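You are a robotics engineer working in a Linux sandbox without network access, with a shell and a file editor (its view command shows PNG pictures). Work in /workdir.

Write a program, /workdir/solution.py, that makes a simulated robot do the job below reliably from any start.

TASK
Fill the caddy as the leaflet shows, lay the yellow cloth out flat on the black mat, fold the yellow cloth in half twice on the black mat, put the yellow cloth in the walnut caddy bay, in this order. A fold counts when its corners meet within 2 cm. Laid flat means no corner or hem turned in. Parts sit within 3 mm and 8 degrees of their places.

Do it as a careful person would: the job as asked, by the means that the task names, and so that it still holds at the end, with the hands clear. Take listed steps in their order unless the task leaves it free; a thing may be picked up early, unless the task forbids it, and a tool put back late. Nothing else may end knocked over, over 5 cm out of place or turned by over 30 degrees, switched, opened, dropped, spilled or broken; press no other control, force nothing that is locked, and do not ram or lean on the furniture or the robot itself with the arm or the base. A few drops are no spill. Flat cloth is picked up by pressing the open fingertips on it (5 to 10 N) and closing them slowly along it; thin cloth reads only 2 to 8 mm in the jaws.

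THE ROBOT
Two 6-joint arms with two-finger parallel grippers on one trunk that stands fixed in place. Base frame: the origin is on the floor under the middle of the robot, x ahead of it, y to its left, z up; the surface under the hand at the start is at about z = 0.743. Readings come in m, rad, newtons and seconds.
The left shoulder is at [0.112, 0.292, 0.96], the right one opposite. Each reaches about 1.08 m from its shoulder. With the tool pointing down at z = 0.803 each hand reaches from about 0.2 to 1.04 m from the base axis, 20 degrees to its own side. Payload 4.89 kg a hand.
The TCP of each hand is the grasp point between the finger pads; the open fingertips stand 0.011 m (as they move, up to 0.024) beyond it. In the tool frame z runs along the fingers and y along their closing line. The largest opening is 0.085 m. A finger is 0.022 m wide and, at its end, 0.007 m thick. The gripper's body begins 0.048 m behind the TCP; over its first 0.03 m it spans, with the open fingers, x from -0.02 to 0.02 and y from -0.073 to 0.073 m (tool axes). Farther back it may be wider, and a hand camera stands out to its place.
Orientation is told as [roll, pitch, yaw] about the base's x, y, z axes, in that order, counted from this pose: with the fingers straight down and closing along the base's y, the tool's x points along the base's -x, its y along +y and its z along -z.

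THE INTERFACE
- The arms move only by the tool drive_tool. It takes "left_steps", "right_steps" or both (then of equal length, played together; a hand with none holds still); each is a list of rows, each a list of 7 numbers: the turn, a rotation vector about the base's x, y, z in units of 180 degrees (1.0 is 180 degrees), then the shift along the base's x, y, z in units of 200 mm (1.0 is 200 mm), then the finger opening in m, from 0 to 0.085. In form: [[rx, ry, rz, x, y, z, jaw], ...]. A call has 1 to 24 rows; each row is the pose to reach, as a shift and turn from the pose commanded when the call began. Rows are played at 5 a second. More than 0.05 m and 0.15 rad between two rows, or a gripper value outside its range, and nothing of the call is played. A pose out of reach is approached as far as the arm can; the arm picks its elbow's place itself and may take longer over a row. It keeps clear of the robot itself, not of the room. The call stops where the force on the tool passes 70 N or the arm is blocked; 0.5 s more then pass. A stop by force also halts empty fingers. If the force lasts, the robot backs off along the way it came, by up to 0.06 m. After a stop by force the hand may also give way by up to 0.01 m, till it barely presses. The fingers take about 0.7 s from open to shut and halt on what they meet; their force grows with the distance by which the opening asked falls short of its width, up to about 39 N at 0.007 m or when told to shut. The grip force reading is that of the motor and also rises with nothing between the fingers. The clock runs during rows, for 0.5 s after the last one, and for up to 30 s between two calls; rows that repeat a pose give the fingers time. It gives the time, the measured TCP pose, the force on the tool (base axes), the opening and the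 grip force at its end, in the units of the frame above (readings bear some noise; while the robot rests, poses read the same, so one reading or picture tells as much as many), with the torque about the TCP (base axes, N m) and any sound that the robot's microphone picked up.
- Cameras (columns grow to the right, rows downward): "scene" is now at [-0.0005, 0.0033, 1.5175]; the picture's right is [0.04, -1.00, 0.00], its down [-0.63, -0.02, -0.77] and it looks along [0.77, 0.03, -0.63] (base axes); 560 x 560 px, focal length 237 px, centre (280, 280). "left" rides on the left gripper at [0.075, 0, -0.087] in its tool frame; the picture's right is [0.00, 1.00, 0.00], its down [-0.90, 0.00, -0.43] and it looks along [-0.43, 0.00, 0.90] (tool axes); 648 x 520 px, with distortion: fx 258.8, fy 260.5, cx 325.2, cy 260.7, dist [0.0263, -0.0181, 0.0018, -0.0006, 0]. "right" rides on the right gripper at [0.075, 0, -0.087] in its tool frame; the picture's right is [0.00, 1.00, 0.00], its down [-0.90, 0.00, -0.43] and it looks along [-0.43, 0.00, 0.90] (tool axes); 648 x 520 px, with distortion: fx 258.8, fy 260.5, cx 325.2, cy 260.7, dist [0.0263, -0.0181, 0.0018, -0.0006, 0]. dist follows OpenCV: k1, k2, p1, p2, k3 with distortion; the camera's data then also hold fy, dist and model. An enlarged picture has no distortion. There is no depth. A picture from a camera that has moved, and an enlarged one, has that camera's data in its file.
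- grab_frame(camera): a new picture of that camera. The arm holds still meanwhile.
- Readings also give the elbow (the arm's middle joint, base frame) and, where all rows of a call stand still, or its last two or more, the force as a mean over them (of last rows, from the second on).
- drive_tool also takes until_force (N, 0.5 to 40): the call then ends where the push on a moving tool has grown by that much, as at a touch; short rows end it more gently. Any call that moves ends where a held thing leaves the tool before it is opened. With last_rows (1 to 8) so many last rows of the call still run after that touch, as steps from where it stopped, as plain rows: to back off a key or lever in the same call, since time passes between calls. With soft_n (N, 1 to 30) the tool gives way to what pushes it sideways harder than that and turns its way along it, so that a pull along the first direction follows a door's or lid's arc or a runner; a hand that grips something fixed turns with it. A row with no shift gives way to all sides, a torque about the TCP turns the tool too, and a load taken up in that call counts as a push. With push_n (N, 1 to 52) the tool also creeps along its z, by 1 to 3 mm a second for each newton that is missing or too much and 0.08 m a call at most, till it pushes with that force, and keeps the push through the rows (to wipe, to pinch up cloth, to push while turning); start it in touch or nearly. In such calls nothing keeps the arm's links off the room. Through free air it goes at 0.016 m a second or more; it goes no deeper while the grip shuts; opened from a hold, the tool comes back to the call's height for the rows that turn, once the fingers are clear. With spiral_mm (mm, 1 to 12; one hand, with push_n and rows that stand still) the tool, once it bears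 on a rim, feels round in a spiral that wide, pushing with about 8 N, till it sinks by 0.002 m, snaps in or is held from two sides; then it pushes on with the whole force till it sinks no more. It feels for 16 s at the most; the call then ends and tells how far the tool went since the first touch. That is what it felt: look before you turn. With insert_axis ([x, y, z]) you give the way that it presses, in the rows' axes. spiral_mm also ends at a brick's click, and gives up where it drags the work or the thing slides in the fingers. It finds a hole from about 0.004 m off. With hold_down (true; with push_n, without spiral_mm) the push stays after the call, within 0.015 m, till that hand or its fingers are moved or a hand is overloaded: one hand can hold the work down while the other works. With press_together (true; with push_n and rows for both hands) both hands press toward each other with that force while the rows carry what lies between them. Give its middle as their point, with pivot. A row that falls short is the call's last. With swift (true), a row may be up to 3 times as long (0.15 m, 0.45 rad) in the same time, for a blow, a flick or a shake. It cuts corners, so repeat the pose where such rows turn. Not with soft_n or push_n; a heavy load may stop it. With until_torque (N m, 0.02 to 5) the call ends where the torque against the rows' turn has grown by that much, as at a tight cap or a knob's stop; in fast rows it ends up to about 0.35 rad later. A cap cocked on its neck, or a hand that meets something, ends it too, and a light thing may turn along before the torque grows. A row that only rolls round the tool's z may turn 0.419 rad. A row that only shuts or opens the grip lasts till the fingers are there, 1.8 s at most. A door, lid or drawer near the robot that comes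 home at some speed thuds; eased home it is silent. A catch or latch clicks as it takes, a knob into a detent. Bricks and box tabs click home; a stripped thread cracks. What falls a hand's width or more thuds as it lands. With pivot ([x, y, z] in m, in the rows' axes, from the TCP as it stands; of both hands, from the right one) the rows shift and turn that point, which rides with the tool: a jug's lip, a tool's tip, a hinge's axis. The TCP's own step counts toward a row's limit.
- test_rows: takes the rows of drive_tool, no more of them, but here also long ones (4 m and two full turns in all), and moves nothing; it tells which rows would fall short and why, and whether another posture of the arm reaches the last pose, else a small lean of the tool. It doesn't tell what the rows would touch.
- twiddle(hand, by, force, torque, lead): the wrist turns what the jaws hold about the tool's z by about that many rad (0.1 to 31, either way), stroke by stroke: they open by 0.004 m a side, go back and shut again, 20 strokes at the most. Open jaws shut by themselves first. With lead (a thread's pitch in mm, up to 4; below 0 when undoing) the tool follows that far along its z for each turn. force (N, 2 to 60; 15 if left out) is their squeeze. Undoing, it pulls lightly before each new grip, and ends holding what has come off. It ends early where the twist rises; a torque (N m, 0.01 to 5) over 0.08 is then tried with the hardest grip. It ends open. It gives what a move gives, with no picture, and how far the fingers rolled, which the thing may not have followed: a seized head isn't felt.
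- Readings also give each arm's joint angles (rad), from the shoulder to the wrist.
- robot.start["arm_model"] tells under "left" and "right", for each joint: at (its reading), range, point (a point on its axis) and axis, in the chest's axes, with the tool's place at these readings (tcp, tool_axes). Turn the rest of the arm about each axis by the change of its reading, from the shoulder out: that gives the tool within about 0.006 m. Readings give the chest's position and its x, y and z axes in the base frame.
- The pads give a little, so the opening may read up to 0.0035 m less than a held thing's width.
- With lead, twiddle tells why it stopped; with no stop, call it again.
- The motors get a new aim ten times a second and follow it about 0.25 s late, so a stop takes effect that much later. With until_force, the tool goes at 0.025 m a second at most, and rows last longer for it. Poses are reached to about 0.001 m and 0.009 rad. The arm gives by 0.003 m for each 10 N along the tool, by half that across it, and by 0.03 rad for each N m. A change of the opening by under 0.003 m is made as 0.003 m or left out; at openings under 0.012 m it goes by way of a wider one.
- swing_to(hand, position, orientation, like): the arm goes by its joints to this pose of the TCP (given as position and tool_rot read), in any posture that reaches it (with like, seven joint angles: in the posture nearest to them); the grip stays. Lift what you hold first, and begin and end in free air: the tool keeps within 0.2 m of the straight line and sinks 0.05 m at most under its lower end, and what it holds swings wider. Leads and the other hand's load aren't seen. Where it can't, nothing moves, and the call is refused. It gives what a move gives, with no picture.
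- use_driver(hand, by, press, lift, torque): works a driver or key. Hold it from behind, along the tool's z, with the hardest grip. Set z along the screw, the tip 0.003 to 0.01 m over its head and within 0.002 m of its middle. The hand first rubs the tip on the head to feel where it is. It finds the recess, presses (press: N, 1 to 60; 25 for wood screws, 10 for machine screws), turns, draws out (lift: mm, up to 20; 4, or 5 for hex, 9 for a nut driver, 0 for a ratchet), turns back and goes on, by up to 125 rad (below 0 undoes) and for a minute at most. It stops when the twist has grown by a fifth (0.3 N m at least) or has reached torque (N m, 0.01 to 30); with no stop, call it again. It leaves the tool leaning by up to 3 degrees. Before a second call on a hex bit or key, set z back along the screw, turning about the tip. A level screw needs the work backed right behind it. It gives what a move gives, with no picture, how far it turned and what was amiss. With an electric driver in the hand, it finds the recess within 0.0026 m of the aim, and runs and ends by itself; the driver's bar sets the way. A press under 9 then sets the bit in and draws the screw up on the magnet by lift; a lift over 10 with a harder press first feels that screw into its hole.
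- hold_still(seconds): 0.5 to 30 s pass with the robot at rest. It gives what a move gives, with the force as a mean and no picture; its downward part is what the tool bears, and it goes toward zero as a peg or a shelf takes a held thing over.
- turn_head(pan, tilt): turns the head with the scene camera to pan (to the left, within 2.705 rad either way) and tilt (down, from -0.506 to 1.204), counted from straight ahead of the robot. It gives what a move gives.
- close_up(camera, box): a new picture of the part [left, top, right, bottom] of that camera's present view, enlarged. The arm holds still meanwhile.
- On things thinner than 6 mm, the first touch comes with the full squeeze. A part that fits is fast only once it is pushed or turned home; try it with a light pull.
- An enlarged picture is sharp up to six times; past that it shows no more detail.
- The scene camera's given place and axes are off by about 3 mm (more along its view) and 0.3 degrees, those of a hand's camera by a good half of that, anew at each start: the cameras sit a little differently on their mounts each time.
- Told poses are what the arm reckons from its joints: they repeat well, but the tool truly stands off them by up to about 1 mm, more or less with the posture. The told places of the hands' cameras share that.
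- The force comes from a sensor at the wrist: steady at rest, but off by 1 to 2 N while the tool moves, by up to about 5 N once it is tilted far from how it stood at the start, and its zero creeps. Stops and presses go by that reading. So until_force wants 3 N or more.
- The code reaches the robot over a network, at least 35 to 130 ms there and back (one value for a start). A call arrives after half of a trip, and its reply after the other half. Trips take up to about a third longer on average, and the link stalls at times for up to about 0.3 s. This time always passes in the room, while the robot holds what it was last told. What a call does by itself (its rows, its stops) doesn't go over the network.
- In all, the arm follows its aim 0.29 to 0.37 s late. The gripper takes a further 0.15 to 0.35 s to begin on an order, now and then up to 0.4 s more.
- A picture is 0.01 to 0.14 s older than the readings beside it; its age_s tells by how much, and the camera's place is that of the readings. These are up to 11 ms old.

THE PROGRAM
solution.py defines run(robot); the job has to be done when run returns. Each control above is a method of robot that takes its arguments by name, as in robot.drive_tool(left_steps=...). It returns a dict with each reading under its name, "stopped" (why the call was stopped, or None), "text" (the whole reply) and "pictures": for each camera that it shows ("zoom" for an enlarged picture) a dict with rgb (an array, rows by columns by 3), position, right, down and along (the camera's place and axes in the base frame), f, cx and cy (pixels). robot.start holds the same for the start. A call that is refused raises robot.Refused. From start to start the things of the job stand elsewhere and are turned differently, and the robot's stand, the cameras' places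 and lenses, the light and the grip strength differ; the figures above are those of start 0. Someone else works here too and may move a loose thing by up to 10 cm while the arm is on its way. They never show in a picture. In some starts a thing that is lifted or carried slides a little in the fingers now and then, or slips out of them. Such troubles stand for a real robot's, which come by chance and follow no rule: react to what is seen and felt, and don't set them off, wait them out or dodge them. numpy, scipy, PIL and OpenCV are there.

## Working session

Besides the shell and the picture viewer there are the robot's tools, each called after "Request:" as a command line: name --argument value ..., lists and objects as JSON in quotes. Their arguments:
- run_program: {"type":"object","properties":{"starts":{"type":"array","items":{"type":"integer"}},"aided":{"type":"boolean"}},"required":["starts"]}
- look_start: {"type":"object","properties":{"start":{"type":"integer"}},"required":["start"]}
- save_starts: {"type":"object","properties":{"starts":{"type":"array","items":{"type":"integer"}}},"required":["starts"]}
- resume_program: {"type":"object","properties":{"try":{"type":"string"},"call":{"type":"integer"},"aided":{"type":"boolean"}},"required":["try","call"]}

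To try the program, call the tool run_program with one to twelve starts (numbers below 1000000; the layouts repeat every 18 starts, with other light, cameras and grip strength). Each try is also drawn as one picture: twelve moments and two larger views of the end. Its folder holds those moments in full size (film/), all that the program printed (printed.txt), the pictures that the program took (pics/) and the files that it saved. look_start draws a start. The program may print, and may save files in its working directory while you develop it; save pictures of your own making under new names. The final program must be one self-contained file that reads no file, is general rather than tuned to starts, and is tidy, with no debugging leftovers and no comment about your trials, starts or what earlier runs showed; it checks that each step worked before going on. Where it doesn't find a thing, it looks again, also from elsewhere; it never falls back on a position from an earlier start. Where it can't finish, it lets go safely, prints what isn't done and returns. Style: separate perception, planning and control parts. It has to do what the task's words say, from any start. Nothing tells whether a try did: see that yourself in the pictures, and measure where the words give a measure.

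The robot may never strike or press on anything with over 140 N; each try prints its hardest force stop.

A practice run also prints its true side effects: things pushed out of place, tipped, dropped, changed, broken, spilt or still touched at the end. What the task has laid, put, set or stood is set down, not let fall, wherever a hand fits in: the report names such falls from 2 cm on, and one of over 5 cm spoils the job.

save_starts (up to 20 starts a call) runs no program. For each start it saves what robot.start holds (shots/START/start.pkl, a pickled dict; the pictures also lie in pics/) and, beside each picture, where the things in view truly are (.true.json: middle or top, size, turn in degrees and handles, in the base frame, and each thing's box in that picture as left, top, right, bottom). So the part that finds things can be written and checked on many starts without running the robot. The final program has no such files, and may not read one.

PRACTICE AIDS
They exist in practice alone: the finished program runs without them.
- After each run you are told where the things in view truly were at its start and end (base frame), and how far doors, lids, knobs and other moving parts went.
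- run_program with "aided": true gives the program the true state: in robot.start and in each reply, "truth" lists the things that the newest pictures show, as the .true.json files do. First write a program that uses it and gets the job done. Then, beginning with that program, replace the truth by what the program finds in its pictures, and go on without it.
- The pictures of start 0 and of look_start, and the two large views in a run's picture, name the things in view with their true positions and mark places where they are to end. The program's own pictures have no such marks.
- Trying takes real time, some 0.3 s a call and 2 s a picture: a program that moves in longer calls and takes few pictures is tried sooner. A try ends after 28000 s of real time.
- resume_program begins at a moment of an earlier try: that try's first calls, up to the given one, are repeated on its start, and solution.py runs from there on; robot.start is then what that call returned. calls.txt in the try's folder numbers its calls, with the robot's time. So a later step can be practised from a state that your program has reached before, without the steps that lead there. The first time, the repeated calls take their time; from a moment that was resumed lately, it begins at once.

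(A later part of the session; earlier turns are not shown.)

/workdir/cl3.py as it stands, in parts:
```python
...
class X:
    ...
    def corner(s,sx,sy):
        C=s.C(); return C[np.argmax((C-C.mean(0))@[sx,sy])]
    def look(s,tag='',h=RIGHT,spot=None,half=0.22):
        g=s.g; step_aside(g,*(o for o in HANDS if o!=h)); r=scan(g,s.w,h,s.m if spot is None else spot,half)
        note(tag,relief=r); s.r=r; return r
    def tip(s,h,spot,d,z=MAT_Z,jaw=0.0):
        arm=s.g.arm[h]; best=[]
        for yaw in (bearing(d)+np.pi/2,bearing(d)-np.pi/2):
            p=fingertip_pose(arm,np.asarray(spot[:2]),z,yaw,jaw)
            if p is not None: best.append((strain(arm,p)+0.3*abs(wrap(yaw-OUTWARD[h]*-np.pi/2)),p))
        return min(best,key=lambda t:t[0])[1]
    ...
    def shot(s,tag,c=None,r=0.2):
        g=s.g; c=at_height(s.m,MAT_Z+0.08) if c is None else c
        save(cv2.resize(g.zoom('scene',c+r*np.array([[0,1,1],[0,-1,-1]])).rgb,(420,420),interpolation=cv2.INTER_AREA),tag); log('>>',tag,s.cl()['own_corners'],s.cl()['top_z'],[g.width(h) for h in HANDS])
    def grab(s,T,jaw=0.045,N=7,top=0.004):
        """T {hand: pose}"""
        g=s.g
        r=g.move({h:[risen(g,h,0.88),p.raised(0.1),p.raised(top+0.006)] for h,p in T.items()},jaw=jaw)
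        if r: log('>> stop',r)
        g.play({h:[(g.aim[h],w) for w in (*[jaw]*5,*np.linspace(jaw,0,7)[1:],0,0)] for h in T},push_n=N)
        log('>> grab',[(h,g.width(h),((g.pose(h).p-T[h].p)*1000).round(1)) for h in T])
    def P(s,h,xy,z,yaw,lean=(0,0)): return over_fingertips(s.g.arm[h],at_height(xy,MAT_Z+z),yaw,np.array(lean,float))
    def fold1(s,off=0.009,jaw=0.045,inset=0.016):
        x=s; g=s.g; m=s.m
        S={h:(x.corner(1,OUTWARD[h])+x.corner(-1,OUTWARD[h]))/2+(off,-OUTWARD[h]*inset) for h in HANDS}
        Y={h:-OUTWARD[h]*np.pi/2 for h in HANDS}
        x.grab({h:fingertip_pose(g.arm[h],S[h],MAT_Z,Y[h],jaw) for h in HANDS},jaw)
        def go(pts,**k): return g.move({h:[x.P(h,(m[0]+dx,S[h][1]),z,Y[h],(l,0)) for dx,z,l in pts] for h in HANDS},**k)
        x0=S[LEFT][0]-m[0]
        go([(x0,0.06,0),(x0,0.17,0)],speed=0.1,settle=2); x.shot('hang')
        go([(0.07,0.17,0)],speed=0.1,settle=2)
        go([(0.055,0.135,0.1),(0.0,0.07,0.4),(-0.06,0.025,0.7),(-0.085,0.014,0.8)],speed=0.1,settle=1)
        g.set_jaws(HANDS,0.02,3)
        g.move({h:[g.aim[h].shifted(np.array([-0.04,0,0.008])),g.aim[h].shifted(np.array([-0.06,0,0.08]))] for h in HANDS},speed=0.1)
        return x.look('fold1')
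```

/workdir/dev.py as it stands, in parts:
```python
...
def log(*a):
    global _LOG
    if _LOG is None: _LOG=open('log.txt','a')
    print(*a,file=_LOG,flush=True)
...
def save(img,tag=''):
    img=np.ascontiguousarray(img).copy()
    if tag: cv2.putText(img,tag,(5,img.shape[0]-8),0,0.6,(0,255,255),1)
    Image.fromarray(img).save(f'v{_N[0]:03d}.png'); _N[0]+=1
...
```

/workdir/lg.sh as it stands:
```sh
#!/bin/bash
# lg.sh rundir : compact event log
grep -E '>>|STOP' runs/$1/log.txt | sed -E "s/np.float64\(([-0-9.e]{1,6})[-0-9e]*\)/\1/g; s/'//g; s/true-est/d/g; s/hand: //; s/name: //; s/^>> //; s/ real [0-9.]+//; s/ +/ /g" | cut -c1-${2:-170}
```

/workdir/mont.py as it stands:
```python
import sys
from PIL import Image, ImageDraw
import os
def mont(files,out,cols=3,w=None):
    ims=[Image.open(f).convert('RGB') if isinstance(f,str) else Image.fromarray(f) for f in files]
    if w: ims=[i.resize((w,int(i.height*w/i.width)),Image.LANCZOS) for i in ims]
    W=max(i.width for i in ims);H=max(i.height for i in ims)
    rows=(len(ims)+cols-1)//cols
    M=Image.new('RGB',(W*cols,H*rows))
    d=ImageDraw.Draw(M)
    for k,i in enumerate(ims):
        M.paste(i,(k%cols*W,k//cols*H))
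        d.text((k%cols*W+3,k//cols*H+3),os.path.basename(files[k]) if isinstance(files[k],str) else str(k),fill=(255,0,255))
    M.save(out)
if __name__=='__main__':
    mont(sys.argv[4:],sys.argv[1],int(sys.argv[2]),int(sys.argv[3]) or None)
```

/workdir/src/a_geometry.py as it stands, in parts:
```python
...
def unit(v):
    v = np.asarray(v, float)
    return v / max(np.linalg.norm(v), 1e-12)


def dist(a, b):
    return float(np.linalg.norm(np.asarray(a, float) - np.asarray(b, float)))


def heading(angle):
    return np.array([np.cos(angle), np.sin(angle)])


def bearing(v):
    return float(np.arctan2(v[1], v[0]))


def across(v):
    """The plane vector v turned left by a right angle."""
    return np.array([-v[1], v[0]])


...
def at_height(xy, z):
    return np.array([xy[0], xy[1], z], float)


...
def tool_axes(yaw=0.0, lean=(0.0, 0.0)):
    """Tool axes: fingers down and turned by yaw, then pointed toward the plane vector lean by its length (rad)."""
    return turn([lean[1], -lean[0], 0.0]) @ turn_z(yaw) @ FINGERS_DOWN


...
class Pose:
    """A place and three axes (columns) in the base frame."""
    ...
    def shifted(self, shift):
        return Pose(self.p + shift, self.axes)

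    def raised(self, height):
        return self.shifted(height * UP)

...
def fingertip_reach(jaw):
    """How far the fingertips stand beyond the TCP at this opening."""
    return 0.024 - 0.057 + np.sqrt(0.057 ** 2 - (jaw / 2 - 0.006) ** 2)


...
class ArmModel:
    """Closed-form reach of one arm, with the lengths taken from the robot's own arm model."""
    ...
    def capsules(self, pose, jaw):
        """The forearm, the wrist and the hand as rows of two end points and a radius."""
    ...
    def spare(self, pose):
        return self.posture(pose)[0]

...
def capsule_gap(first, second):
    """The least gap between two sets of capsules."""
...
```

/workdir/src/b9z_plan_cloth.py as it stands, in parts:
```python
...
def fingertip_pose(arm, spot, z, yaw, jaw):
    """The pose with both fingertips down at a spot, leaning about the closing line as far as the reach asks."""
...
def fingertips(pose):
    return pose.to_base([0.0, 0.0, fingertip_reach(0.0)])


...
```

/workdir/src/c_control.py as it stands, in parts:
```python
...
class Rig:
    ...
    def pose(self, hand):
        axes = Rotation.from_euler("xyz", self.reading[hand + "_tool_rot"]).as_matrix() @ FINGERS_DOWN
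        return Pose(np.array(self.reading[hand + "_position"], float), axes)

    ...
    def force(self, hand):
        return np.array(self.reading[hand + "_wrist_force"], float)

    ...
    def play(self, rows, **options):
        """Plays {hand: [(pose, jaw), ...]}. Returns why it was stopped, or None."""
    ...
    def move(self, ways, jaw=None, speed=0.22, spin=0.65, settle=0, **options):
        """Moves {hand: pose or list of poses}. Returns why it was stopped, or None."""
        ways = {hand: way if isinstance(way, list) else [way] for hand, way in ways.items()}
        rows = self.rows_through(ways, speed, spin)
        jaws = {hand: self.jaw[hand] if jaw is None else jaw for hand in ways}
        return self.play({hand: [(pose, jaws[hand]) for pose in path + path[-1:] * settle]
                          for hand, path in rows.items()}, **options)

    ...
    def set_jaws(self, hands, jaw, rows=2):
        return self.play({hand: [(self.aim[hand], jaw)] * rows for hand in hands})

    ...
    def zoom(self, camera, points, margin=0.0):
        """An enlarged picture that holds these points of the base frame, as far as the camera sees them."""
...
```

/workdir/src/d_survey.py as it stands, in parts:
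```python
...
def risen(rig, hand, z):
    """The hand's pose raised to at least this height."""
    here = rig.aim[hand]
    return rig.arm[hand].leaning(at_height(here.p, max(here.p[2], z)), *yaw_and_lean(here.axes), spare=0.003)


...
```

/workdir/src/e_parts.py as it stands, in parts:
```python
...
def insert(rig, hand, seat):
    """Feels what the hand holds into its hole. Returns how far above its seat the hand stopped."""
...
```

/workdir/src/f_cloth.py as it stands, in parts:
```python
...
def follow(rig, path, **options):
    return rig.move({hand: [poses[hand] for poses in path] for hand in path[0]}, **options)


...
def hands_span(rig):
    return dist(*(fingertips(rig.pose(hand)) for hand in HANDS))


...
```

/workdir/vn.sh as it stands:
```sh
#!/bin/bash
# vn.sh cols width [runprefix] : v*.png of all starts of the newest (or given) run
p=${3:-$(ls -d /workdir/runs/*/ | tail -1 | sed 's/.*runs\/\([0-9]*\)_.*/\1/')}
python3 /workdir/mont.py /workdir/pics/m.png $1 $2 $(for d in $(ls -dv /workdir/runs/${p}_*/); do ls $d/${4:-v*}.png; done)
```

Request:
resume_program --try "023_start3" --call 216 --aided true

```text
start 3: the program ran to its end; ended at 504 s after 32 calls; force stops 0; side effects: none; picture: runs/025_start3/film.png
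truly, at the start (base frame, m): table oil bottle middle [0.788, 0.533, 0.784], turned 150.0 degrees; wood soap bottle middle [0.946, 0.446, 0.78], turned -131.0 degrees; touch up pen middle [0.834, 0.404, 0.792], turned -99.0 degrees; cork block middle [0.743, 0.326, 0.763], turned -26.0 degrees; wax tin middle [0.936, 0.218, 0.758], turned 126.0 degrees; wax applicator middle [0.638, 0.325, 0.765], turned 30.0 degrees; filler stick middle [0.923, 0.308, 0.766], turned 73.0 degrees; filler stick middle [0.839, 0.513, 0.766], turned 115.0 degrees; filler stick middle [0.658, 0.227, 0.766], turned 8.0 degrees; yellow cloth middle [0.555, 0.378, 0.766], its own corners [[0.503, 0.376, 0.741], [0.542, 0.266, 0.741], [0.495, 0.334, 0.753], [0.604, 0.476, 0.741]], 20% lying open; black mat top [0.662, 0.015, 0.743], turned -90.0 degrees; walnut caddy bay top [0.601, -0.305, 0.746], turned -90.0 degrees; pen holder middle [0.769, 0.415, 0.752], turned -99.0 degrees; walnut caddy middle [0.657, -0.305, 0.757], turned -90.0 degrees; leaflet middle [0.978, -0.08, 0.873], turned -87.0 degrees
truly, at the end (base frame, m): table oil bottle middle [0.788, 0.533, 0.784], turned 150.0 degrees; wood soap bottle middle [0.946, 0.446, 0.78], turned -131.0 degrees; touch up pen middle [0.834, 0.404, 0.792], turned -99.0 degrees; cork block middle [0.743, 0.326, 0.763], turned -26.0 degrees; wax tin middle [0.936, 0.218, 0.758], turned 126.0 degrees; wax applicator middle [0.638, 0.325, 0.765], turned 30.0 degrees; filler stick middle [0.923, 0.308, 0.766], turned 73.0 degrees; filler stick middle [0.839, 0.513, 0.766], turned 115.0 degrees; filler stick middle [0.658, 0.227, 0.766], turned 8.0 degrees; yellow cloth middle [0.636, 0.006, 0.76], its own corners [[0.595, 0.055, 0.744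], [0.627, -0.086, 0.744], [0.697, 0.087, 0.744], [0.671, 0.062, 0.763]], 24% lying open; black mat top [0.662, 0.015, 0.743], turned -90.0 degrees; leaflet middle [0.978, -0.08, 0.873], turned -87.0 degrees; pen holder middle [0.769, 0.415, 0.752], turned -99.0 degrees
```

```bash
cd /workdir; ./lg.sh 025_start3 260; ./vn.sh 4 330 025 '[hv]00[1-9]*'; grep -B1 '>> 0 fold1' runs/025_start3/log.txt | cut -c1-50
```

```text
flat [[0.53, 0.16, 0.748], [0.525, -0.122, 0.744], [0.819, -0.132, 0.744], [0.825, 0.163, 0.744]] 0.751 [0.0, 0.0853]
grab [(left, 0.002, array([ 0.7, -0. , 3.8])), (right, 0.0048, array([-0.1, 0.4, 3.9]))]
hang [[0.693, 0.156, 0.759], [0.681, -0.128, 0.78], [0.681, -0.13, 0.788], [0.691, 0.166, 0.791]] 0.921 [0.002, 0.0015]
0 fold1 0.49 [] {} [[0.725, 0.159, 0.744], [0.688, -0.13, 0.743], [0.691, -0.13, 0.766], [0.693, 0.166, 0.744]]
grab [(right, 0.0015, array([ 0.2, -0.4, 1.8]))]
hang2 [[0.631, 0.136, 0.744], [0.627, -0.087, 0.744], [0.708, 0.035, 0.777], [0.686, 0.042, 0.799]] 0.933 [0.02, 0.0015]
turned [[0.601, 0.05, 0.744], [0.626, -0.086, 0.744], [0.722, 0.081, 0.774], [0.717, 0.057, 0.797]] 0.933 [0.02, 0.0015]
down [[0.595, 0.055, 0.744], [0.627, -0.086, 0.744], [0.697, 0.087, 0.744], [0.671, 0.062, 0.763]] 0.799 [0.02, 0.0015]
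1 fold2 0.22 [] {} [[0.595, 0.055, 0.744], [0.627, -0.086, 0.744], [0.697, 0.087, 0.744], [0.671, 0.062, 0.763]]
#14 close_up real 0.8 t=None {'camera': 'right', '
>> 0 fold1 0.49 [] {} [[0.725, 0.159, 0.744], [0.6
```

View /workdir/pics/m.png

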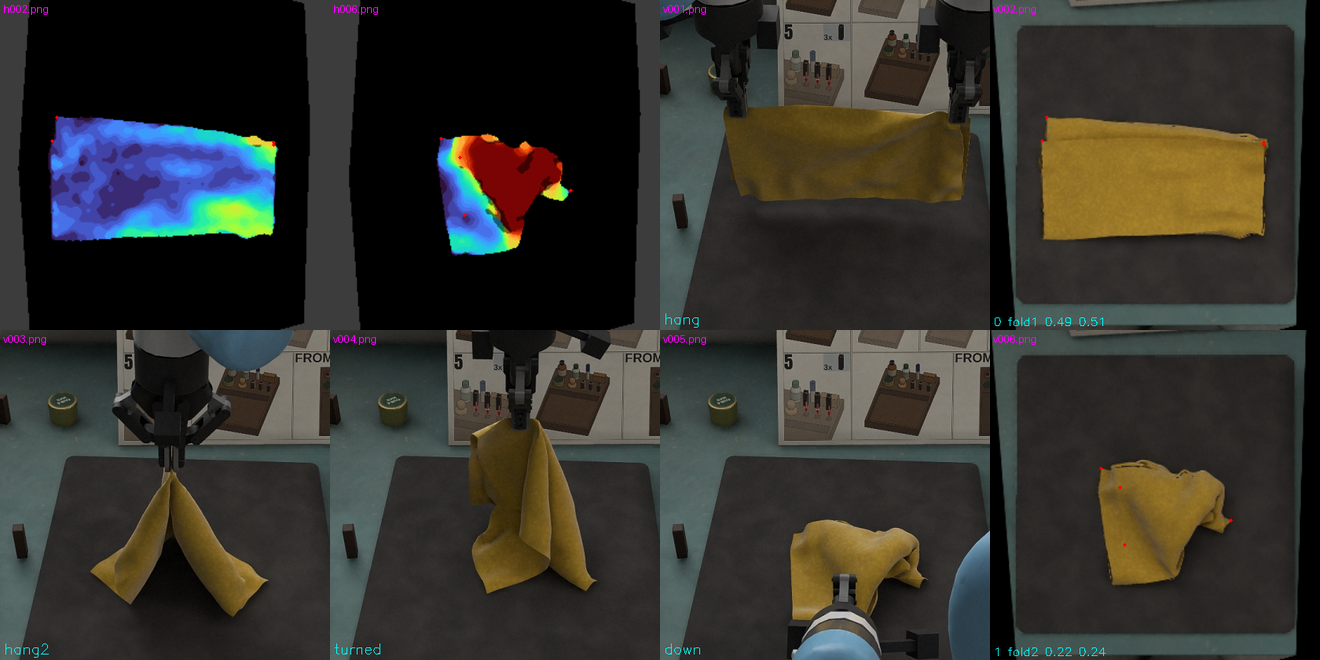

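```bash
cd /workdir
cat > solution.py <<'EOF'
import sys,os
sys.path.insert(0,'/workdir')
from cl3 import *
def run(robot):
    x=X(robot); g=x.g; m=x.m
    x.shot('start'); C=x.C()
    P={LEFT:x.tip(LEFT,C[3]+(-0.012,-0.014),(1,0)),RIGHT:x.tip(RIGHT,C[2]+(-0.012,0.016),(1,0))}
    D={LEFT:at_height(C[0]-C[3],0),RIGHT:at_height(C[1]-C[2],0)}
    g.move({h:[risen(g,h,0.87),p.raised(0.09),p.raised(0.008)] for h,p in P.items()},jaw=0.0)
    a=dict(g.aim)
    g.play({h:[(a[h],0)]*5+[(a[h].shifted(D[h]*(k+1)/6),0) for k in range(6)]+[(a[h].shifted(D[h]),0)] for h in HANDS},push_n=5)
    log('>> drag',[(g.force(h),(g.pose(h).p-P[h].p)*1000) for h in HANDS])
    g.move({k:risen(g,k,0.86) for k in HANDS})
    x.look('aligned')
    C=x.C(); T={}
    for h,c,tilt in ((LEFT,np.maximum(C[0],C[3]),0.06),(RIGHT,np.array([max(C[1][0],C[2][0]),min(C[1][1],C[2][1])]),0.12)):
        o=OUTWARD[h]; jaw=0.06; ax=tool_axes(0.0,(0,-o*tilt))
        T[h]=Pose(at_height(c+(-0.02,o*(0.005-jaw/2)),MAT_Z+0.002)-ax[:,2]*fingertip_reach(jaw),ax)
    x.grab(T,jaw=0.06,N=8,top=0.008)
    x.shot('pinched')
    g.move({h:g.aim[h].raised(0.06).shifted(np.array([0,-OUTWARD[h]*0.01,0])) for h in HANDS},speed=0.08); x.shot('lifted')
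    for h in HANDS: save(cv2.resize(g.zoom(h,g.pose(h).p-0.03*UP+0.06*np.array([[0,1,1],[0,-1,-1]])).rgb,(420,340)))
EOF
```

```text
(no output)
```

Request:
resume_program --try "024_start3" --call 237 --aided true

```text
start 3: the program ran to its end; ended at 497 s after 20 calls; force stops 0; side effects: ck cloth is still touched; picture: runs/026_start3/film.png
truly, at the start (base frame, m): table oil bottle middle [0.788, 0.533, 0.784], turned 150.0 degrees; wood soap bottle middle [0.946, 0.446, 0.78], turned -131.0 degrees; touch up pen middle [0.834, 0.404, 0.792], turned -99.0 degrees; cork block middle [0.743, 0.326, 0.763], turned -26.0 degrees; wax tin middle [0.936, 0.218, 0.758], turned 126.0 degrees; wax applicator middle [0.638, 0.325, 0.765], turned 30.0 degrees; filler stick middle [0.923, 0.308, 0.766], turned 73.0 degrees; filler stick middle [0.839, 0.513, 0.766], turned 115.0 degrees; filler stick middle [0.658, 0.227, 0.766], turned 8.0 degrees; yellow cloth middle [0.555, 0.378, 0.766], its own corners [[0.503, 0.376, 0.741], [0.542, 0.266, 0.741], [0.495, 0.334, 0.753], [0.604, 0.476, 0.741]], 20% lying open; black mat top [0.662, 0.015, 0.743], turned -90.0 degrees; walnut caddy bay top [0.601, -0.305, 0.746], turned -90.0 degrees; pen holder middle [0.769, 0.415, 0.752], turned -99.0 degrees; walnut caddy middle [0.657, -0.305, 0.757], turned -90.0 degrees; leaflet middle [0.978, -0.08, 0.873], turned -87.0 degrees
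truly, at the end (base frame, m): table oil bottle middle [0.788, 0.533, 0.784], turned 150.0 degrees; wood soap bottle middle [0.946, 0.446, 0.78], turned -131.0 degrees; cork block middle [0.743, 0.326, 0.763], turned -26.0 degrees; wax tin middle [0.936, 0.218, 0.758], turned 126.0 degrees; wax applicator middle [0.638, 0.325, 0.765], turned 30.0 degrees; filler stick middle [0.923, 0.308, 0.766], turned 73.0 degrees; filler stick middle [0.839, 0.513, 0.766], turned 115.0 degrees; filler stick middle [0.658, 0.227, 0.766], turned 8.0 degrees; yellow cloth middle [0.646, 0.018, 0.769], its own corners [[0.716, 0.159, 0.744], [0.701, -0.094, 0.782], [0.708, -0.086, 0.799], [0.692, 0.141, 0.801]], 41% lying open; black mat top [0.662, 0.015, 0.743], turned -90.0 degrees; walnut caddy bay top [0.601, -0.305, 0.746], turned -90.0 degrees; walnut caddy middle [0.657, -0.305, 0.757], turned -90.0 degrees; leaflet middle [0.978, -0.08, 0.873], turned -87.0 degrees; pen holder middle [0.769, 0.415, 0.752], turned -99.0 degrees
```

```bash
cd /workdir; ./lg.sh 026_start3 260; ./vn.sh 6 260 026 '[hv]00[1-9]*'; grep -n close_up runs/026_start3/calls.txt | tail -8 | tr '\n' ' '
```

```text
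start [[0.693, 0.173, 0.744], [0.707, -0.12, 0.749], [0.687, -0.14, 0.744], [0.706, 0.157, 0.744]] 0.759 [0.02, 0.0853]
drag [(array([ 1.4, -1.5, 5.9]), array([-12.2 , 15.1 , 2.0167])), (array([-2.1, -2. , 6.2]), array([20.8 , 18.9 , 1.9167]))]
0 aligned 0.48 [] {} [[0.692, 0.174, 0.744], [0.708, -0.121, 0.745], [0.71, -0.122, 0.746], [0.693, 0.172, 0.745]]
grab [(left, 0.0088, array([-0.4, -2.1, 4.5])), (right, 0.0064, array([-0.1, 5.5, 6.6]))]
pinched [[0.693, 0.15, 0.744], [0.702, -0.099, 0.743], [0.71, -0.093, 0.746], [0.693, 0.15, 0.747]] 0.768 [0.0088, 0.0064]
lifted [[0.716, 0.159, 0.744], [0.701, -0.094, 0.782], [0.708, -0.085, 0.799], [0.692, 0.141, 0.801]] 0.82 [0.0084, 0.0024]
237:237 464.8 s close_up 242:242 466.4 s close_up 248:248 482.2 s close_up 250:250 484.0 s close_up 253:253 495.0 s close_up 255:255 496.6 s close_up 256:256 496.8 s close_up 257:257 497.0 s close_up 
```

View /workdir/pics/m.png

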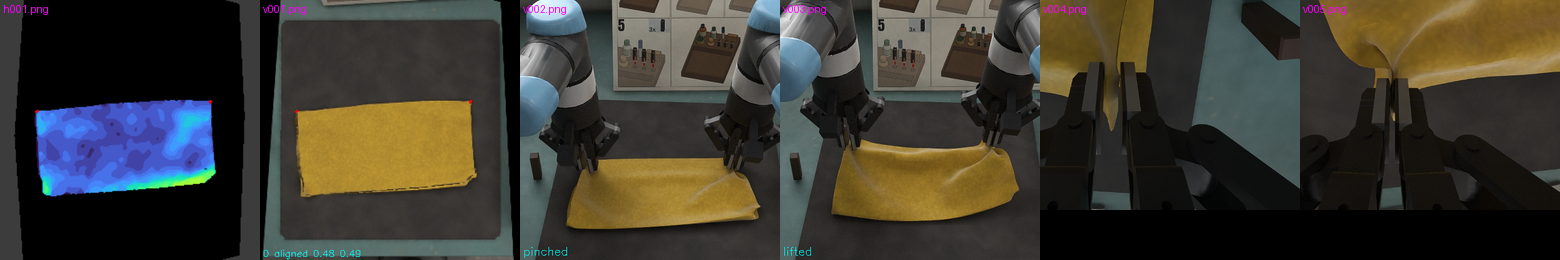

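```bash
cd /workdir; python3 - <<'EOF'
import sys; sys.path.insert(0,'/workdir')
from dev import *
T=[]
for f in glob.glob('runs/0[12]*/n*.pkl'):
    if int(f[5:8])<19: continue
    try:
        d=pickle.load(open(f,'rb'))
        if len(d)==5 and isinstance(d[4],dict): T.append(d[4])
    except Exception as e: pass
for f in glob.glob('shots/*/pics/*scene.true.json'):
    j=json.load(open(f)); j=j if isinstance(j,list) else j.get('things',j)
    T+=[t for t in j if t.get('name')=='yellow cloth']
D=[]
for t in T:
    for c in t['corners']:
        d=min(dist(c,o) for o in t['own_corners'])
        if 0.002<d<0.065: D.append(round(d*1000,1))
print(len(T),sorted(D)); print(T[-1])
EOF
```

```text
72 [5.1, 11.4, 12.2, 12.2, 12.2, 12.2, 13.1, 13.2, 13.2, 13.3, 13.3, 13.5, 13.9, 13.9, 14.0, 14.0, 14.1, 14.1, 14.1, 14.1, 14.1, 14.2, 14.2, 14.3, 14.4, 14.4, 14.4, 14.5, 14.5, 14.5, 14.9, 15.0, 15.0, 15.0, 15.0, 15.0, 15.1, 15.3, 15.3, 15.4, 16.0, 16.6, 18.7, 20.5, 20.8, 21.3, 22.0, 22.3, 23.8, 24.7, 25.2, 25.2, 25.3, 26.5, 26.6, 27.1, 27.8, 28.2, 28.4, 28.4, 29.1, 29.1, 29.9, 30.3, 30.3, 30.4, 31.1, 31.5, 31.8, 31.8, 31.9, 33.0, 33.6, 33.8, 33.9, 34.7, 35.0, 35.0, 36.8, 36.8, 38.4, 38.4, 38.4, 38.8, 39.7, 40.0, 40.1, 40.6, 40.7, 40.7, 41.0, 41.0, 41.4, 41.7, 41.7, 41.8, 41.8, 41.8, 42.1, 42.4, 43.0, 43.2, 43.2, 43.4, 43.6, 43.9, 44.0, 44.2, 45.5, 45.6, 45.8, 47.3, 47.3, 47.4, 48.7, 49.3, 51.0, 51.5, 52.3, 53.2, 53.4, 55.2, 55.6, 55.8, 56.0, 56.0, 56.8, 57.6, 57.6, 62.1, 63.2]
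{'name': 'yellow cloth', 'centre': [0.646, 0.303, 0.762], 'corners': [[0.604, 0.223, 0.741], [0.699, 0.243, 0.764], [0.679, 0.414, 0.741], [0.646, 0.434, 0.75]], 'top_z': 0.797, 'own_corners': [[0.596, 0.306, 0.744], [0.647, 0.218, 0.741], [0.595, 0.262, 0.743], [0.666, 0.419, 0.741]], 'lies_open': 0.2, 'box': [180, 281, 233, 309]}
```

```bash
cd /workdir
python3 - <<'EOF'
s=open('/workdir/cl3.py').read()
s=s.replace("""        r=g.move({h:[risen(g,h,0.88),p.raised(0.1),p.raised(top+0.006)] for h,p in T.items()},jaw=jaw)
        if r: log('>> stop',r)
        g.play({h:[(g.aim[h],w) for w in (*[jaw]*5,*np.linspace(jaw,0,7)[1:],0,0)] for h in T},push_n=N)
""","""        J=jaw if isinstance(jaw,dict) else {h:jaw for h in T}; g.jaw.update(J)
        r=g.move({h:[risen(g,h,0.88),p.raised(0.1),p.raised(top+0.006)] for h,p in T.items()})
        if r: log('>> stop',r)
        g.play({h:[(g.aim[h],w) for w in (*[J[h]]*5,*np.linspace(J[h],0,7)[1:],0,0)] for h in T},push_n=N)
""")
s=s[:s.index("    def fold1(")]+'''    def fold1(s,off=0.0,jaw={LEFT:0.023,RIGHT:0.052},inset=0.014):
        x=s; g=s.g; m=s.m
        S={h:(x.corner(1,OUTWARD[h])+x.corner(-1,OUTWARD[h]))/2+(off,-OUTWARD[h]*inset) for h in HANDS}
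        Y={h:-OUTWARD[h]*np.pi/2+bearing(S[LEFT]-S[RIGHT])-np.pi/2 for h in HANDS}
        x.grab({h:fingertip_pose(g.arm[h],S[h],MAT_Z,Y[h],jaw[h]) for h in HANDS},jaw)
        def go(pts,**k): return g.move({h:[x.P(h,(m[0]+dx,S[h][1]),z,-OUTWARD[h]*np.pi/2,(l,0)) for dx,z,l in pts] for h in HANDS},**k)
        x0=S[LEFT][0]-m[0]
        go([(x0,0.06,0),(x0,0.17,0)],speed=0.1,settle=2); x.shot('hang')
        go([(0.12,0.17,0)],speed=0.1,settle=2)
        go([(0.085,0.14,0.1),(0.0,0.08,0.4),(-0.075,0.028,0.7),(-0.11,0.014,0.8)],speed=0.1,settle=1)
        g.set_jaws(HANDS,0.02,3)
        g.move({h:[g.aim[h].shifted(np.array([-0.04,0,0.008])),g.aim[h].shifted(np.array([-0.06,0,0.08]))] for h in HANDS},speed=0.1)
        return x.look('fold1')
    def drag(s,T,N=5):
        """T {hand:(spot,shift)}"""
        g=s.g; P={h:s.tip(h,sp,(1,0)) for h,(sp,d) in T.items()}; D={h:at_height(d,0) for h,(sp,d) in T.items()}
        g.move({h:[risen(g,h,0.87),p.raised(0.09),p.raised(0.008)] for h,p in P.items()},jaw=0.0)
        a=dict(g.aim)
        g.play({h:[(a[h],0)]*5+[(a[h].shifted(D[h]*(k+1)/6),0) for k in range(6)]+[(a[h].shifted(D[h]),0)] for h in T},push_n=N)
        g.move({k:risen(g,k,0.86) for k in T})
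'''
open('/workdir/cl3.py','w').write(s)
EOF
cat > solution.py <<'EOF'
import sys,os
sys.path.insert(0,'/workdir')
from cl3 import *
def run(robot):
    x=X(robot); g=x.g; m=x.m
    x.shot('flat')
    x.fold1()
    C=x.C()
    x.drag({LEFT:(C[3]+(-0.012,-0.014),C[0]-C[3]-(0.009,0)),RIGHT:(C[2]+(-0.012,0.016),C[1]-C[2]-(0.009,0))})
    r=x.look('staggered'); C=x.C()
    mid=(C[0]+C[1])/2; e=unit(C[0]-C[1]); n=-across(e); O=r.outline-mid; on=np.abs(O@e)<0.004
    far,near=(O@n)[on].max(),(O@n)[on].min(); log('>> edges',far,near)
    yaw=bearing(n); jaw=0.052
    def pose(spot,yaw,lean):
        ax=tool_axes(yaw,lean); l=np.linalg.norm(lean)
        return Pose(at_height(spot,MAT_Z+0.011*np.sin(l))-ax[:,2]*fingertip_reach(jaw),ax)
    T={LEFT:pose(mid+n*(near+0.012),yaw,n*0.25),RIGHT:pose(mid+n*(far-0.014),yaw+np.pi,-n*0.15)}
    log('>> gap',g.gap({h:(p,jaw) for h,p in T.items()}),[g.arm[h].spare(p) for h,p in T.items()])
    g.move({RIGHT:[risen(g,RIGHT,0.9),T[RIGHT].raised(0.1)]})
    x.grab(T,jaw,top=0.01); x.shot('pinched')
    g.move({h:g.aim[h].raised(0.06) for h in HANDS},speed=0.08); x.shot('lifted')
    g.move({h:g.aim[h].raised(0.11) for h in HANDS},speed=0.08,settle=3); x.shot('hang2')
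    for h in HANDS: save(cv2.resize(g.zoom(h,g.pose(h).p-0.08*UP+0.08*np.array([[0,1,1],[0,-1,-1]])).rgb,(420,340)))
EOF
```

```text
(no output)
```

Request:
resume_program --try "023_start3" --call 216 --aided true

```text
start 3: the program ran to its end; ended at 503 s after 35 calls; force stops 0; side effects: none; picture: runs/027_start3/film.png
truly, at the start (base frame, m): table oil bottle middle [0.788, 0.533, 0.784], turned 150.0 degrees; wood soap bottle middle [0.946, 0.446, 0.78], turned -131.0 degrees; touch up pen middle [0.834, 0.404, 0.792], turned -99.0 degrees; cork block middle [0.743, 0.326, 0.763], turned -26.0 degrees; wax tin middle [0.936, 0.218, 0.758], turned 126.0 degrees; wax applicator middle [0.638, 0.325, 0.765], turned 30.0 degrees; filler stick middle [0.923, 0.308, 0.766], turned 73.0 degrees; filler stick middle [0.839, 0.513, 0.766], turned 115.0 degrees; filler stick middle [0.658, 0.227, 0.766], turned 8.0 degrees; yellow cloth middle [0.555, 0.378, 0.766], its own corners [[0.503, 0.376, 0.741], [0.542, 0.266, 0.741], [0.495, 0.334, 0.753], [0.604, 0.476, 0.741]], 20% lying open; black mat top [0.662, 0.015, 0.743], turned -90.0 degrees; walnut caddy bay top [0.601, -0.305, 0.746], turned -90.0 degrees; pen holder middle [0.769, 0.415, 0.752], turned -99.0 degrees; walnut caddy middle [0.657, -0.305, 0.757], turned -90.0 degrees; leaflet middle [0.978, -0.08, 0.873], turned -87.0 degrees
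truly, at the end (base frame, m): table oil bottle middle [0.788, 0.533, 0.784], turned 150.0 degrees; wood soap bottle middle [0.946, 0.446, 0.78], turned -131.0 degrees; touch up pen middle [0.834, 0.404, 0.792], turned -99.0 degrees; cork block middle [0.743, 0.326, 0.763], turned -26.0 degrees; wax tin middle [0.936, 0.218, 0.758], turned 126.0 degrees; wax applicator middle [0.638, 0.325, 0.765], turned 30.0 degrees; filler stick middle [0.923, 0.308, 0.766], turned 73.0 degrees; filler stick middle [0.839, 0.513, 0.766], turned 115.0 degrees; filler stick middle [0.658, 0.227, 0.766], turned 8.0 degrees; yellow cloth middle [0.658, -0.046, 0.753], its own corners [[0.587, -0.012, 0.75], [0.684, -0.121, 0.753], [0.665, -0.147, 0.744], [0.798, 0.049, 0.744]], 40% lying open; black mat top [0.662, 0.015, 0.743], turned -90.0 degrees; leaflet middle [0.978, -0.08, 0.873], turned -87.0 degrees; walnut caddy middle [0.657, -0.305, 0.757], turned -90.0 degrees; pen holder middle [0.769, 0.415, 0.752], turned -99.0 degrees
```

```bash
cd /workdir; ./lg.sh 027_start3 260; ./vn.sh 5 300 027 '[hv]00[1-9]*'; grep close_up runs/027_start3/calls.txt | tail -11 | cut -d' ' -f1 | tr '\n' ' '
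```

```text
flat [[0.53, 0.16, 0.748], [0.525, -0.122, 0.744], [0.819, -0.132, 0.744], [0.825, 0.163, 0.744]] 0.751 [0.0, 0.0853]
grab [(left, 0.0, array([0.3, 0.1, 1.4])), (right, 0.002, array([0.1, 0.6, 5. ]))]
hang [[0.547, 0.068, 0.748], [0.672, -0.127, 0.778], [0.66, -0.15, 0.785], [0.811, 0.074, 0.744]] 0.923 [0.0, 0.002]
0 fold1 0.38 [] {} [[0.587, -0.012, 0.75], [0.684, -0.121, 0.756], [0.666, -0.151, 0.747], [0.798, 0.049, 0.744]]
1 staggered 0.38 [] {} [[0.587, -0.012, 0.75], [0.684, -0.121, 0.753], [0.665, -0.147, 0.744], [0.798, 0.049, 0.744]]
edges 0.192205918133676 -0.09922079608426722
gap -0.022715334809336296 [0.1775, 0.0307]
stop the arms would meet
grab [(left, 0.0, array([-87.2, 627.9, 252.3])), (right, 0.0, array([-3.8, -4.1, 65.5]))]
pinched [[0.587, -0.012, 0.75], [0.684, -0.121, 0.753], [0.665, -0.147, 0.744], [0.798, 0.049, 0.744]] 0.778 [0.0, 0.0]
lifted [[0.587, -0.012, 0.75], [0.684, -0.121, 0.753], [0.665, -0.147, 0.744], [0.798, 0.049, 0.744]] 0.778 [0.0, 0.0]
hang2 [[0.587, -0.012, 0.75], [0.684, -0.121, 0.753], [0.665, -0.147, 0.744], [0.798, 0.049, 0.744]] 0.778 [0.0, 0.0]
221 225 232 234 239 241 245 247 249 250 251 
```

View /workdir/pics/m.png

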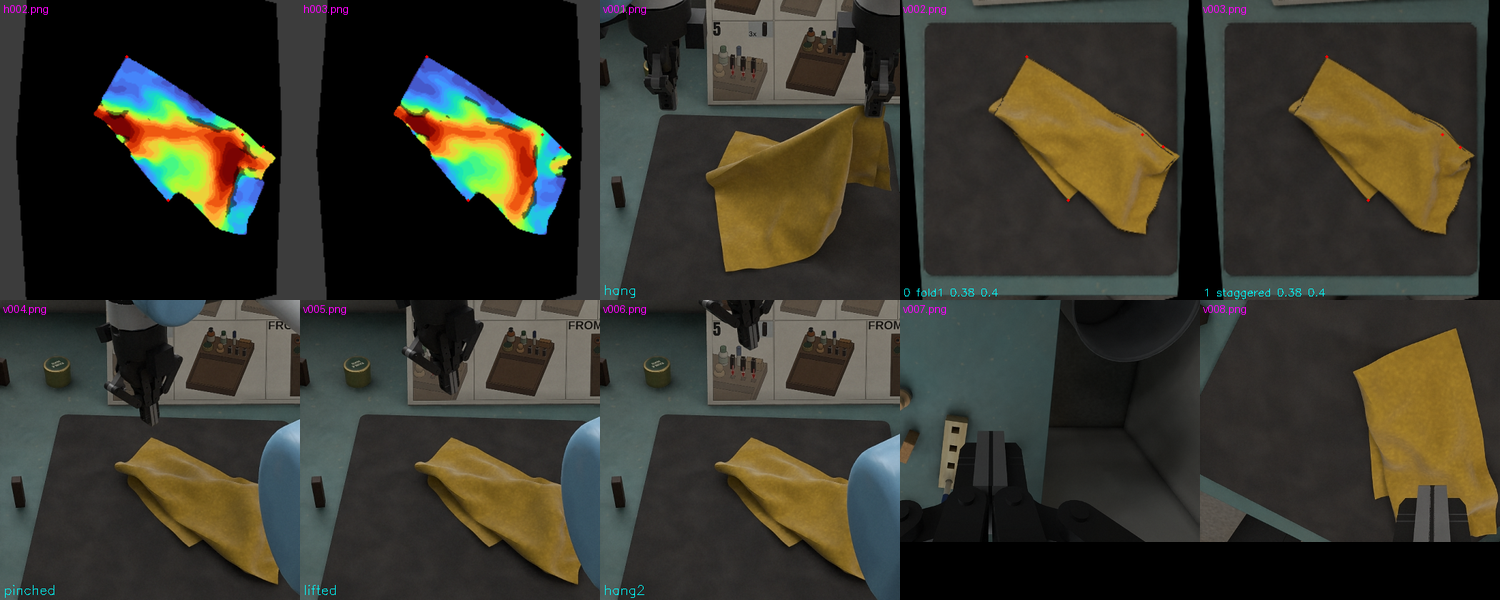

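```bash
cd /workdir; sed -i 's/jaw={LEFT:0.023,RIGHT:0.052}/jaw={LEFT:0.052,RIGHT:0.052}/' cl3.py; python3 - <<'EOF'
s=open('/workdir/cl3.py').read()
s=s.replace("        if r: log('>> stop',r)\n        g.play({h:[(g.aim[h],w)","        if r: log('>> stop',r); raise SystemExit\n        g.play({h:[(g.aim[h],w)")
open('/workdir/cl3.py','w').write(s)
EOF
python3 - <<'EOF'
import sys; sys.path.insert(0,'/workdir')
from dev import *
st=pickle.load(open('/workdir/shots/0/start.pkl','rb')); A={h:ArmModel(st['arm_model'][h],np.array(st['chest position'])) for h in HANDS}
jaw=0.052
def pose(spot,yaw,lean):
    ax=tool_axes(yaw,lean); l=np.linalg.norm(lean)
    return Pose(at_height(spot,MAT_Z+0.011*np.sin(l))-ax[:,2]*fingertip_reach(jaw),ax)
n=np.array([1.,0])
for mx in (0.51,0.66,0.81):
  for la,lb in ((0.25,0.15),(0.35,0.15),(0.45,0.15),(0.3,0.25)):
    T={LEFT:pose((mx-0.11,0.015),0,n*la),RIGHT:pose((mx+0.012,0.015),np.pi,-n*lb)}
    print(mx,la,lb,round(capsule_gap(*(A[h].capsules(T[h],jaw) for h in HANDS)),3),[round(A[h].spare(T[h]),3) for h in HANDS],[round(A[h].spare(T[h].raised(0.17)),3) for h in HANDS])
EOF
```

```text
0.51 0.25 0.15 0.042 [np.float64(0.213), np.float64(0.26)] [np.float64(0.259), np.float64(0.218)]
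0.51 0.35 0.15 0.055 [np.float64(0.2), np.float64(0.26)] [np.float64(0.241), np.float64(0.218)]
0.51 0.45 0.15 0.067 [np.float64(0.19), np.float64(0.26)] [np.float64(0.225), np.float64(0.218)]
0.51 0.3 0.25 0.061 [np.float64(0.207), np.float64(0.238)] [np.float64(0.25), np.float64(0.196)]
0.66 0.25 0.15 0.042 [np.float64(0.314), np.float64(0.139)] [np.float64(0.304), np.float64(0.104)]
0.66 0.35 0.15 0.055 [np.float64(0.298), np.float64(0.139)] [np.float64(0.324), np.float64(0.104)]
0.66 0.45 0.15 0.067 [np.float64(0.284), np.float64(0.139)] [np.float64(0.31), np.float64(0.104)]
0.66 0.3 0.25 0.061 [np.float64(0.306), np.float64(0.115)] [np.float64(0.314), np.float64(0.08)]
0.81 0.25 0.15 0.039 [np.float64(0.221), np.float64(0.009)] [np.float64(0.192), np.float64(-0.021)]
0.81 0.35 0.15 0.055 [np.float64(0.239), np.float64(0.009)] [np.float64(0.214), np.float64(-0.021)]
0.81 0.45 0.15 0.067 [np.float64(0.255), np.float64(0.009)] [np.float64(0.235), np.float64(-0.021)]
0.81 0.3 0.25 0.061 [np.float64(0.23), np.float64(-0.016)] [np.float64(0.203), np.float64(-0.046)]
```

Request:
resume_program --try "023_start3" --call 216 --aided true

```text
start 3: the program ran to its end; ended at 503 s after 36 calls; force stops 0; side effects: ck cloth is still touched; picture: runs/028_start3/film.png
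truly, at the start (base frame, m): table oil bottle middle [0.788, 0.533, 0.784], turned 150.0 degrees; wood soap bottle middle [0.946, 0.446, 0.78], turned -131.0 degrees; touch up pen middle [0.834, 0.404, 0.792], turned -99.0 degrees; cork block middle [0.743, 0.326, 0.763], turned -26.0 degrees; wax tin middle [0.936, 0.218, 0.758], turned 126.0 degrees; wax applicator middle [0.638, 0.325, 0.765], turned 30.0 degrees; filler stick middle [0.923, 0.308, 0.766], turned 73.0 degrees; filler stick middle [0.839, 0.513, 0.766], turned 115.0 degrees; filler stick middle [0.658, 0.227, 0.766], turned 8.0 degrees; yellow cloth middle [0.555, 0.378, 0.766], its own corners [[0.503, 0.376, 0.741], [0.542, 0.266, 0.741], [0.495, 0.334, 0.753], [0.604, 0.476, 0.741]], 20% lying open; black mat top [0.662, 0.015, 0.743], turned -90.0 degrees; walnut caddy bay top [0.601, -0.305, 0.746], turned -90.0 degrees; pen holder middle [0.769, 0.415, 0.752], turned -99.0 degrees; walnut caddy middle [0.657, -0.305, 0.757], turned -90.0 degrees; leaflet middle [0.978, -0.08, 0.873], turned -87.0 degrees
truly, at the end (base frame, m): table oil bottle middle [0.788, 0.533, 0.784], turned 150.0 degrees; cork block middle [0.743, 0.326, 0.763], turned -26.0 degrees; wax applicator middle [0.638, 0.325, 0.765], turned 30.0 degrees; filler stick middle [0.658, 0.227, 0.766], turned 8.0 degrees; yellow cloth middle [0.604, 0.018, 0.844], its own corners [[0.624, 0.045, 0.745], [0.64, -0.006, 0.752], [0.675, -0.002, 0.784], [0.668, 0.034, 0.785]], 10% lying open; black mat top [0.662, 0.015, 0.743], turned -90.0 degrees; walnut caddy bay top [0.601, -0.305, 0.746], turned -90.0 degrees; leaflet middle [0.978, -0.08, 0.873], turned -87.0 degrees; walnut caddy middle [0.657, -0.305, 0.757], turned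 -90.0 degrees; pen holder middle [0.769, 0.415, 0.752], turned -99.0 degrees
```

```bash
cd /workdir; ./lg.sh 028_start3 260; ./vn.sh 5 300 028 '[hv]00[1-9]*'; grep close_up runs/028_start3/calls.txt | tail -11 | cut -d' ' -f1 | tr '\n' ' '
```

```text
flat [[0.53, 0.16, 0.748], [0.525, -0.122, 0.744], [0.819, -0.132, 0.744], [0.825, 0.163, 0.744]] 0.751 [0.0, 0.0853]
grab [(left, 0.002, array([0.3, 0.2, 5. ])), (right, 0.002, array([0.1, 0.6, 5. ]))]
hang [[0.674, 0.162, 0.776], [0.675, -0.125, 0.778], [0.675, -0.132, 0.779], [0.679, 0.165, 0.777]] 0.923 [0.002, 0.002]
0 fold1 0.5 [] {} [[0.684, 0.164, 0.744], [0.683, -0.13, 0.747], [0.683, -0.132, 0.748], [0.684, 0.166, 0.744]]
1 staggered 0.49 [] {} [[0.684, 0.164, 0.744], [0.683, -0.129, 0.748], [0.675, -0.131, 0.746], [0.68, 0.165, 0.745]]
edges 0.0035865548908440856 -0.14194045060936786
gap 0.03926199347493409 [0.3147, 0.1368]
grab [(left, 0.0015, array([2.4, 0.1, 4.6])), (right, 0.002, array([-3.1, 0.6, 5.3]))]
pinched [[0.67, 0.16, 0.744], [0.673, -0.126, 0.75], [0.688, -0.102, 0.745], [0.681, 0.139, 0.744]] 0.768 [0.0015, 0.002]
lifted [[0.668, 0.151, 0.744], [0.666, -0.112, 0.75], [0.681, -0.088, 0.745], [0.679, 0.128, 0.744]] 0.824 [0.0015, 0.002]
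hang2 [[0.624, 0.046, 0.745], [0.64, -0.005, 0.751], [0.675, -0.002, 0.784], [0.668, 0.034, 0.785]] 0.932 [0.0015, 0.002]
221 225 232 234 240 242 246 248 250 251 252 
```

View /workdir/pics/m.png

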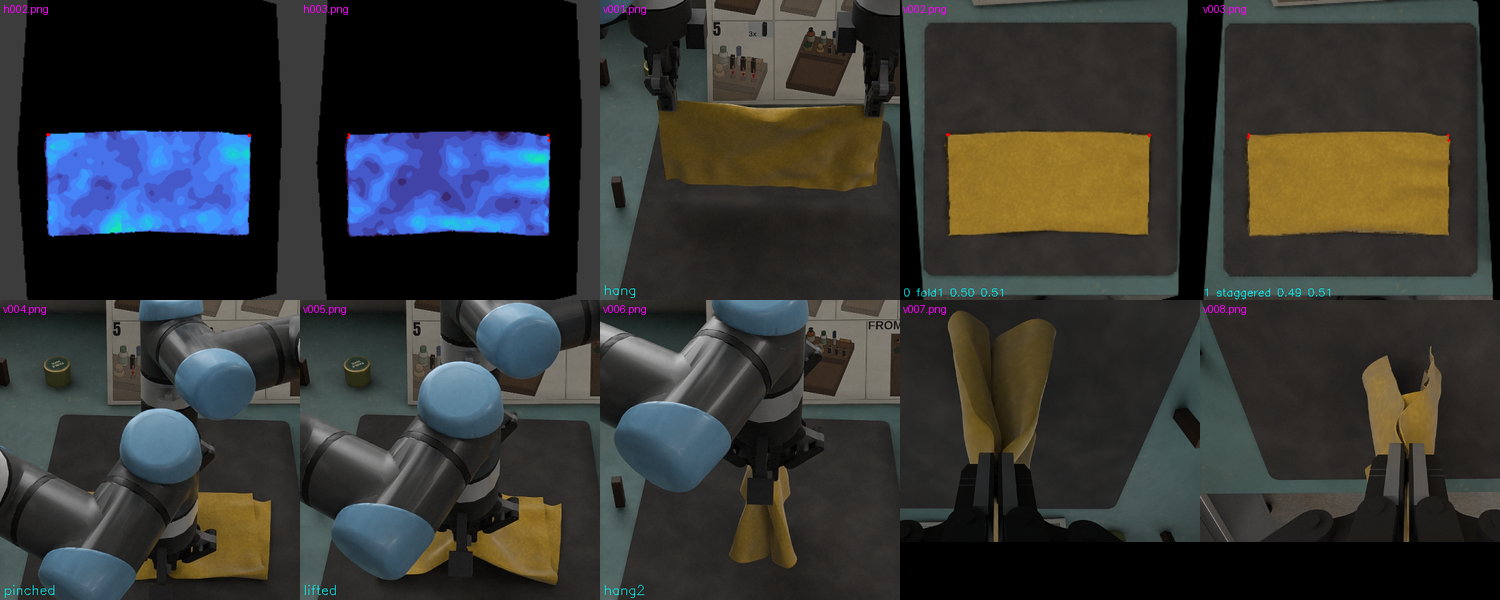

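```bash
cd /workdir
cat >> cl3.py <<'EOF'
    def lpose(s,spot,yaw,lean,jaw,z=MAT_Z):
        ax=tool_axes(yaw,lean); l=np.linalg.norm(lean)
        return Pose(at_height(spot,z+0.011*np.sin(l))-ax[:,2]*fingertip_reach(jaw),ax)
    def hand_shot(s,h,drop=0.08,r=0.08):
        g=s.g; save(cv2.resize(g.zoom(h,g.pose(h).p-drop*UP+r*np.array([[0,1,1],[0,-1,-1]])).rgb,(420,340)))
    def lay2(s,span,x1=0.11):
        g=s.g; m=s.m; c0=(fingertips(g.aim[LEFT])+fingertips(g.aim[RIGHT]))[:2]/2; c1=m+(x1,0)
        def pair(c,line,z,l,mut=0.2):
            e=heading(line); return {h:s.P(h,c+e*OUTWARD[h]*span/2,z,line-np.pi if h==LEFT else line,np.array([l,0])-e*OUTWARD[h]*mut) for h in HANDS}
        l0=bearing(fingertips(g.aim[LEFT])-fingertips(g.aim[RIGHT]))%(2*np.pi)
        path=[pair(c0+(c1-c0)*t,l0+(np.pi/2-l0)*t,0.175,0) for t in np.linspace(0.2,1,5)]
        log('>> swing',follow(g,path,speed=0.1,spin=0.4,settle=2)); s.shot('swung')
        log('>> lay',follow(g,[pair(m+(x1+dx,0),np.pi/2,z,l) for dx,z,l in [(-0.035,0.14,0.1),(-0.12,0.08,0.4),(-0.195,0.03,0.7),(-0.23,0.018,0.8)]],speed=0.1,settle=1)); s.shot('down')
        g.set_jaws(HANDS,0.022,3)
        g.move({h:[g.aim[h].shifted(np.array([-0.04,0,0.008])),g.aim[h].shifted(np.array([-0.06,OUTWARD[h]*0.02,0.08]))] for h in HANDS},speed=0.1)
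        return s.look('fold2')
EOF
cat > solution.py <<'EOF'
import sys,os
sys.path.insert(0,'/workdir')
from cl3 import *
def run(robot):
    x=X(robot); g=x.g; m=x.m
    x.shot('start'); C=x.C()
    mid=(C[0]+C[1])/2; e=unit(C[0]-C[1]); n=-across(e); far,near=0.003,-0.142
    x.drag({RIGHT:(mid+n*(far-0.012),-n*0.013)})
    x.look('staggered')
    yaw=bearing(n); jaw=0.052
    T={LEFT:x.lpose(mid+n*(near+0.012),yaw,n*0.25,jaw),RIGHT:x.lpose(mid+n*(far-0.015),yaw+np.pi,-n*0.2,jaw)}
    g.move({RIGHT:[risen(g,RIGHT,0.9),T[RIGHT].raised(0.1),T[RIGHT].raised(0.015)]},jaw=jaw); x.hand_shot(RIGHT,0.03,0.05)
    x.grab(T,jaw,top=0.01); x.hand_shot(RIGHT,0.03,0.05)
    g.move({h:g.aim[h].raised(0.06) for h in HANDS},speed=0.08); x.hand_shot(RIGHT)
    g.move({h:g.aim[h].raised(0.11) for h in HANDS},speed=0.08,settle=3); x.shot('hang2'); x.hand_shot(RIGHT)
    x.lay2(hands_span(g))
EOF
```

```text
(no output)
```

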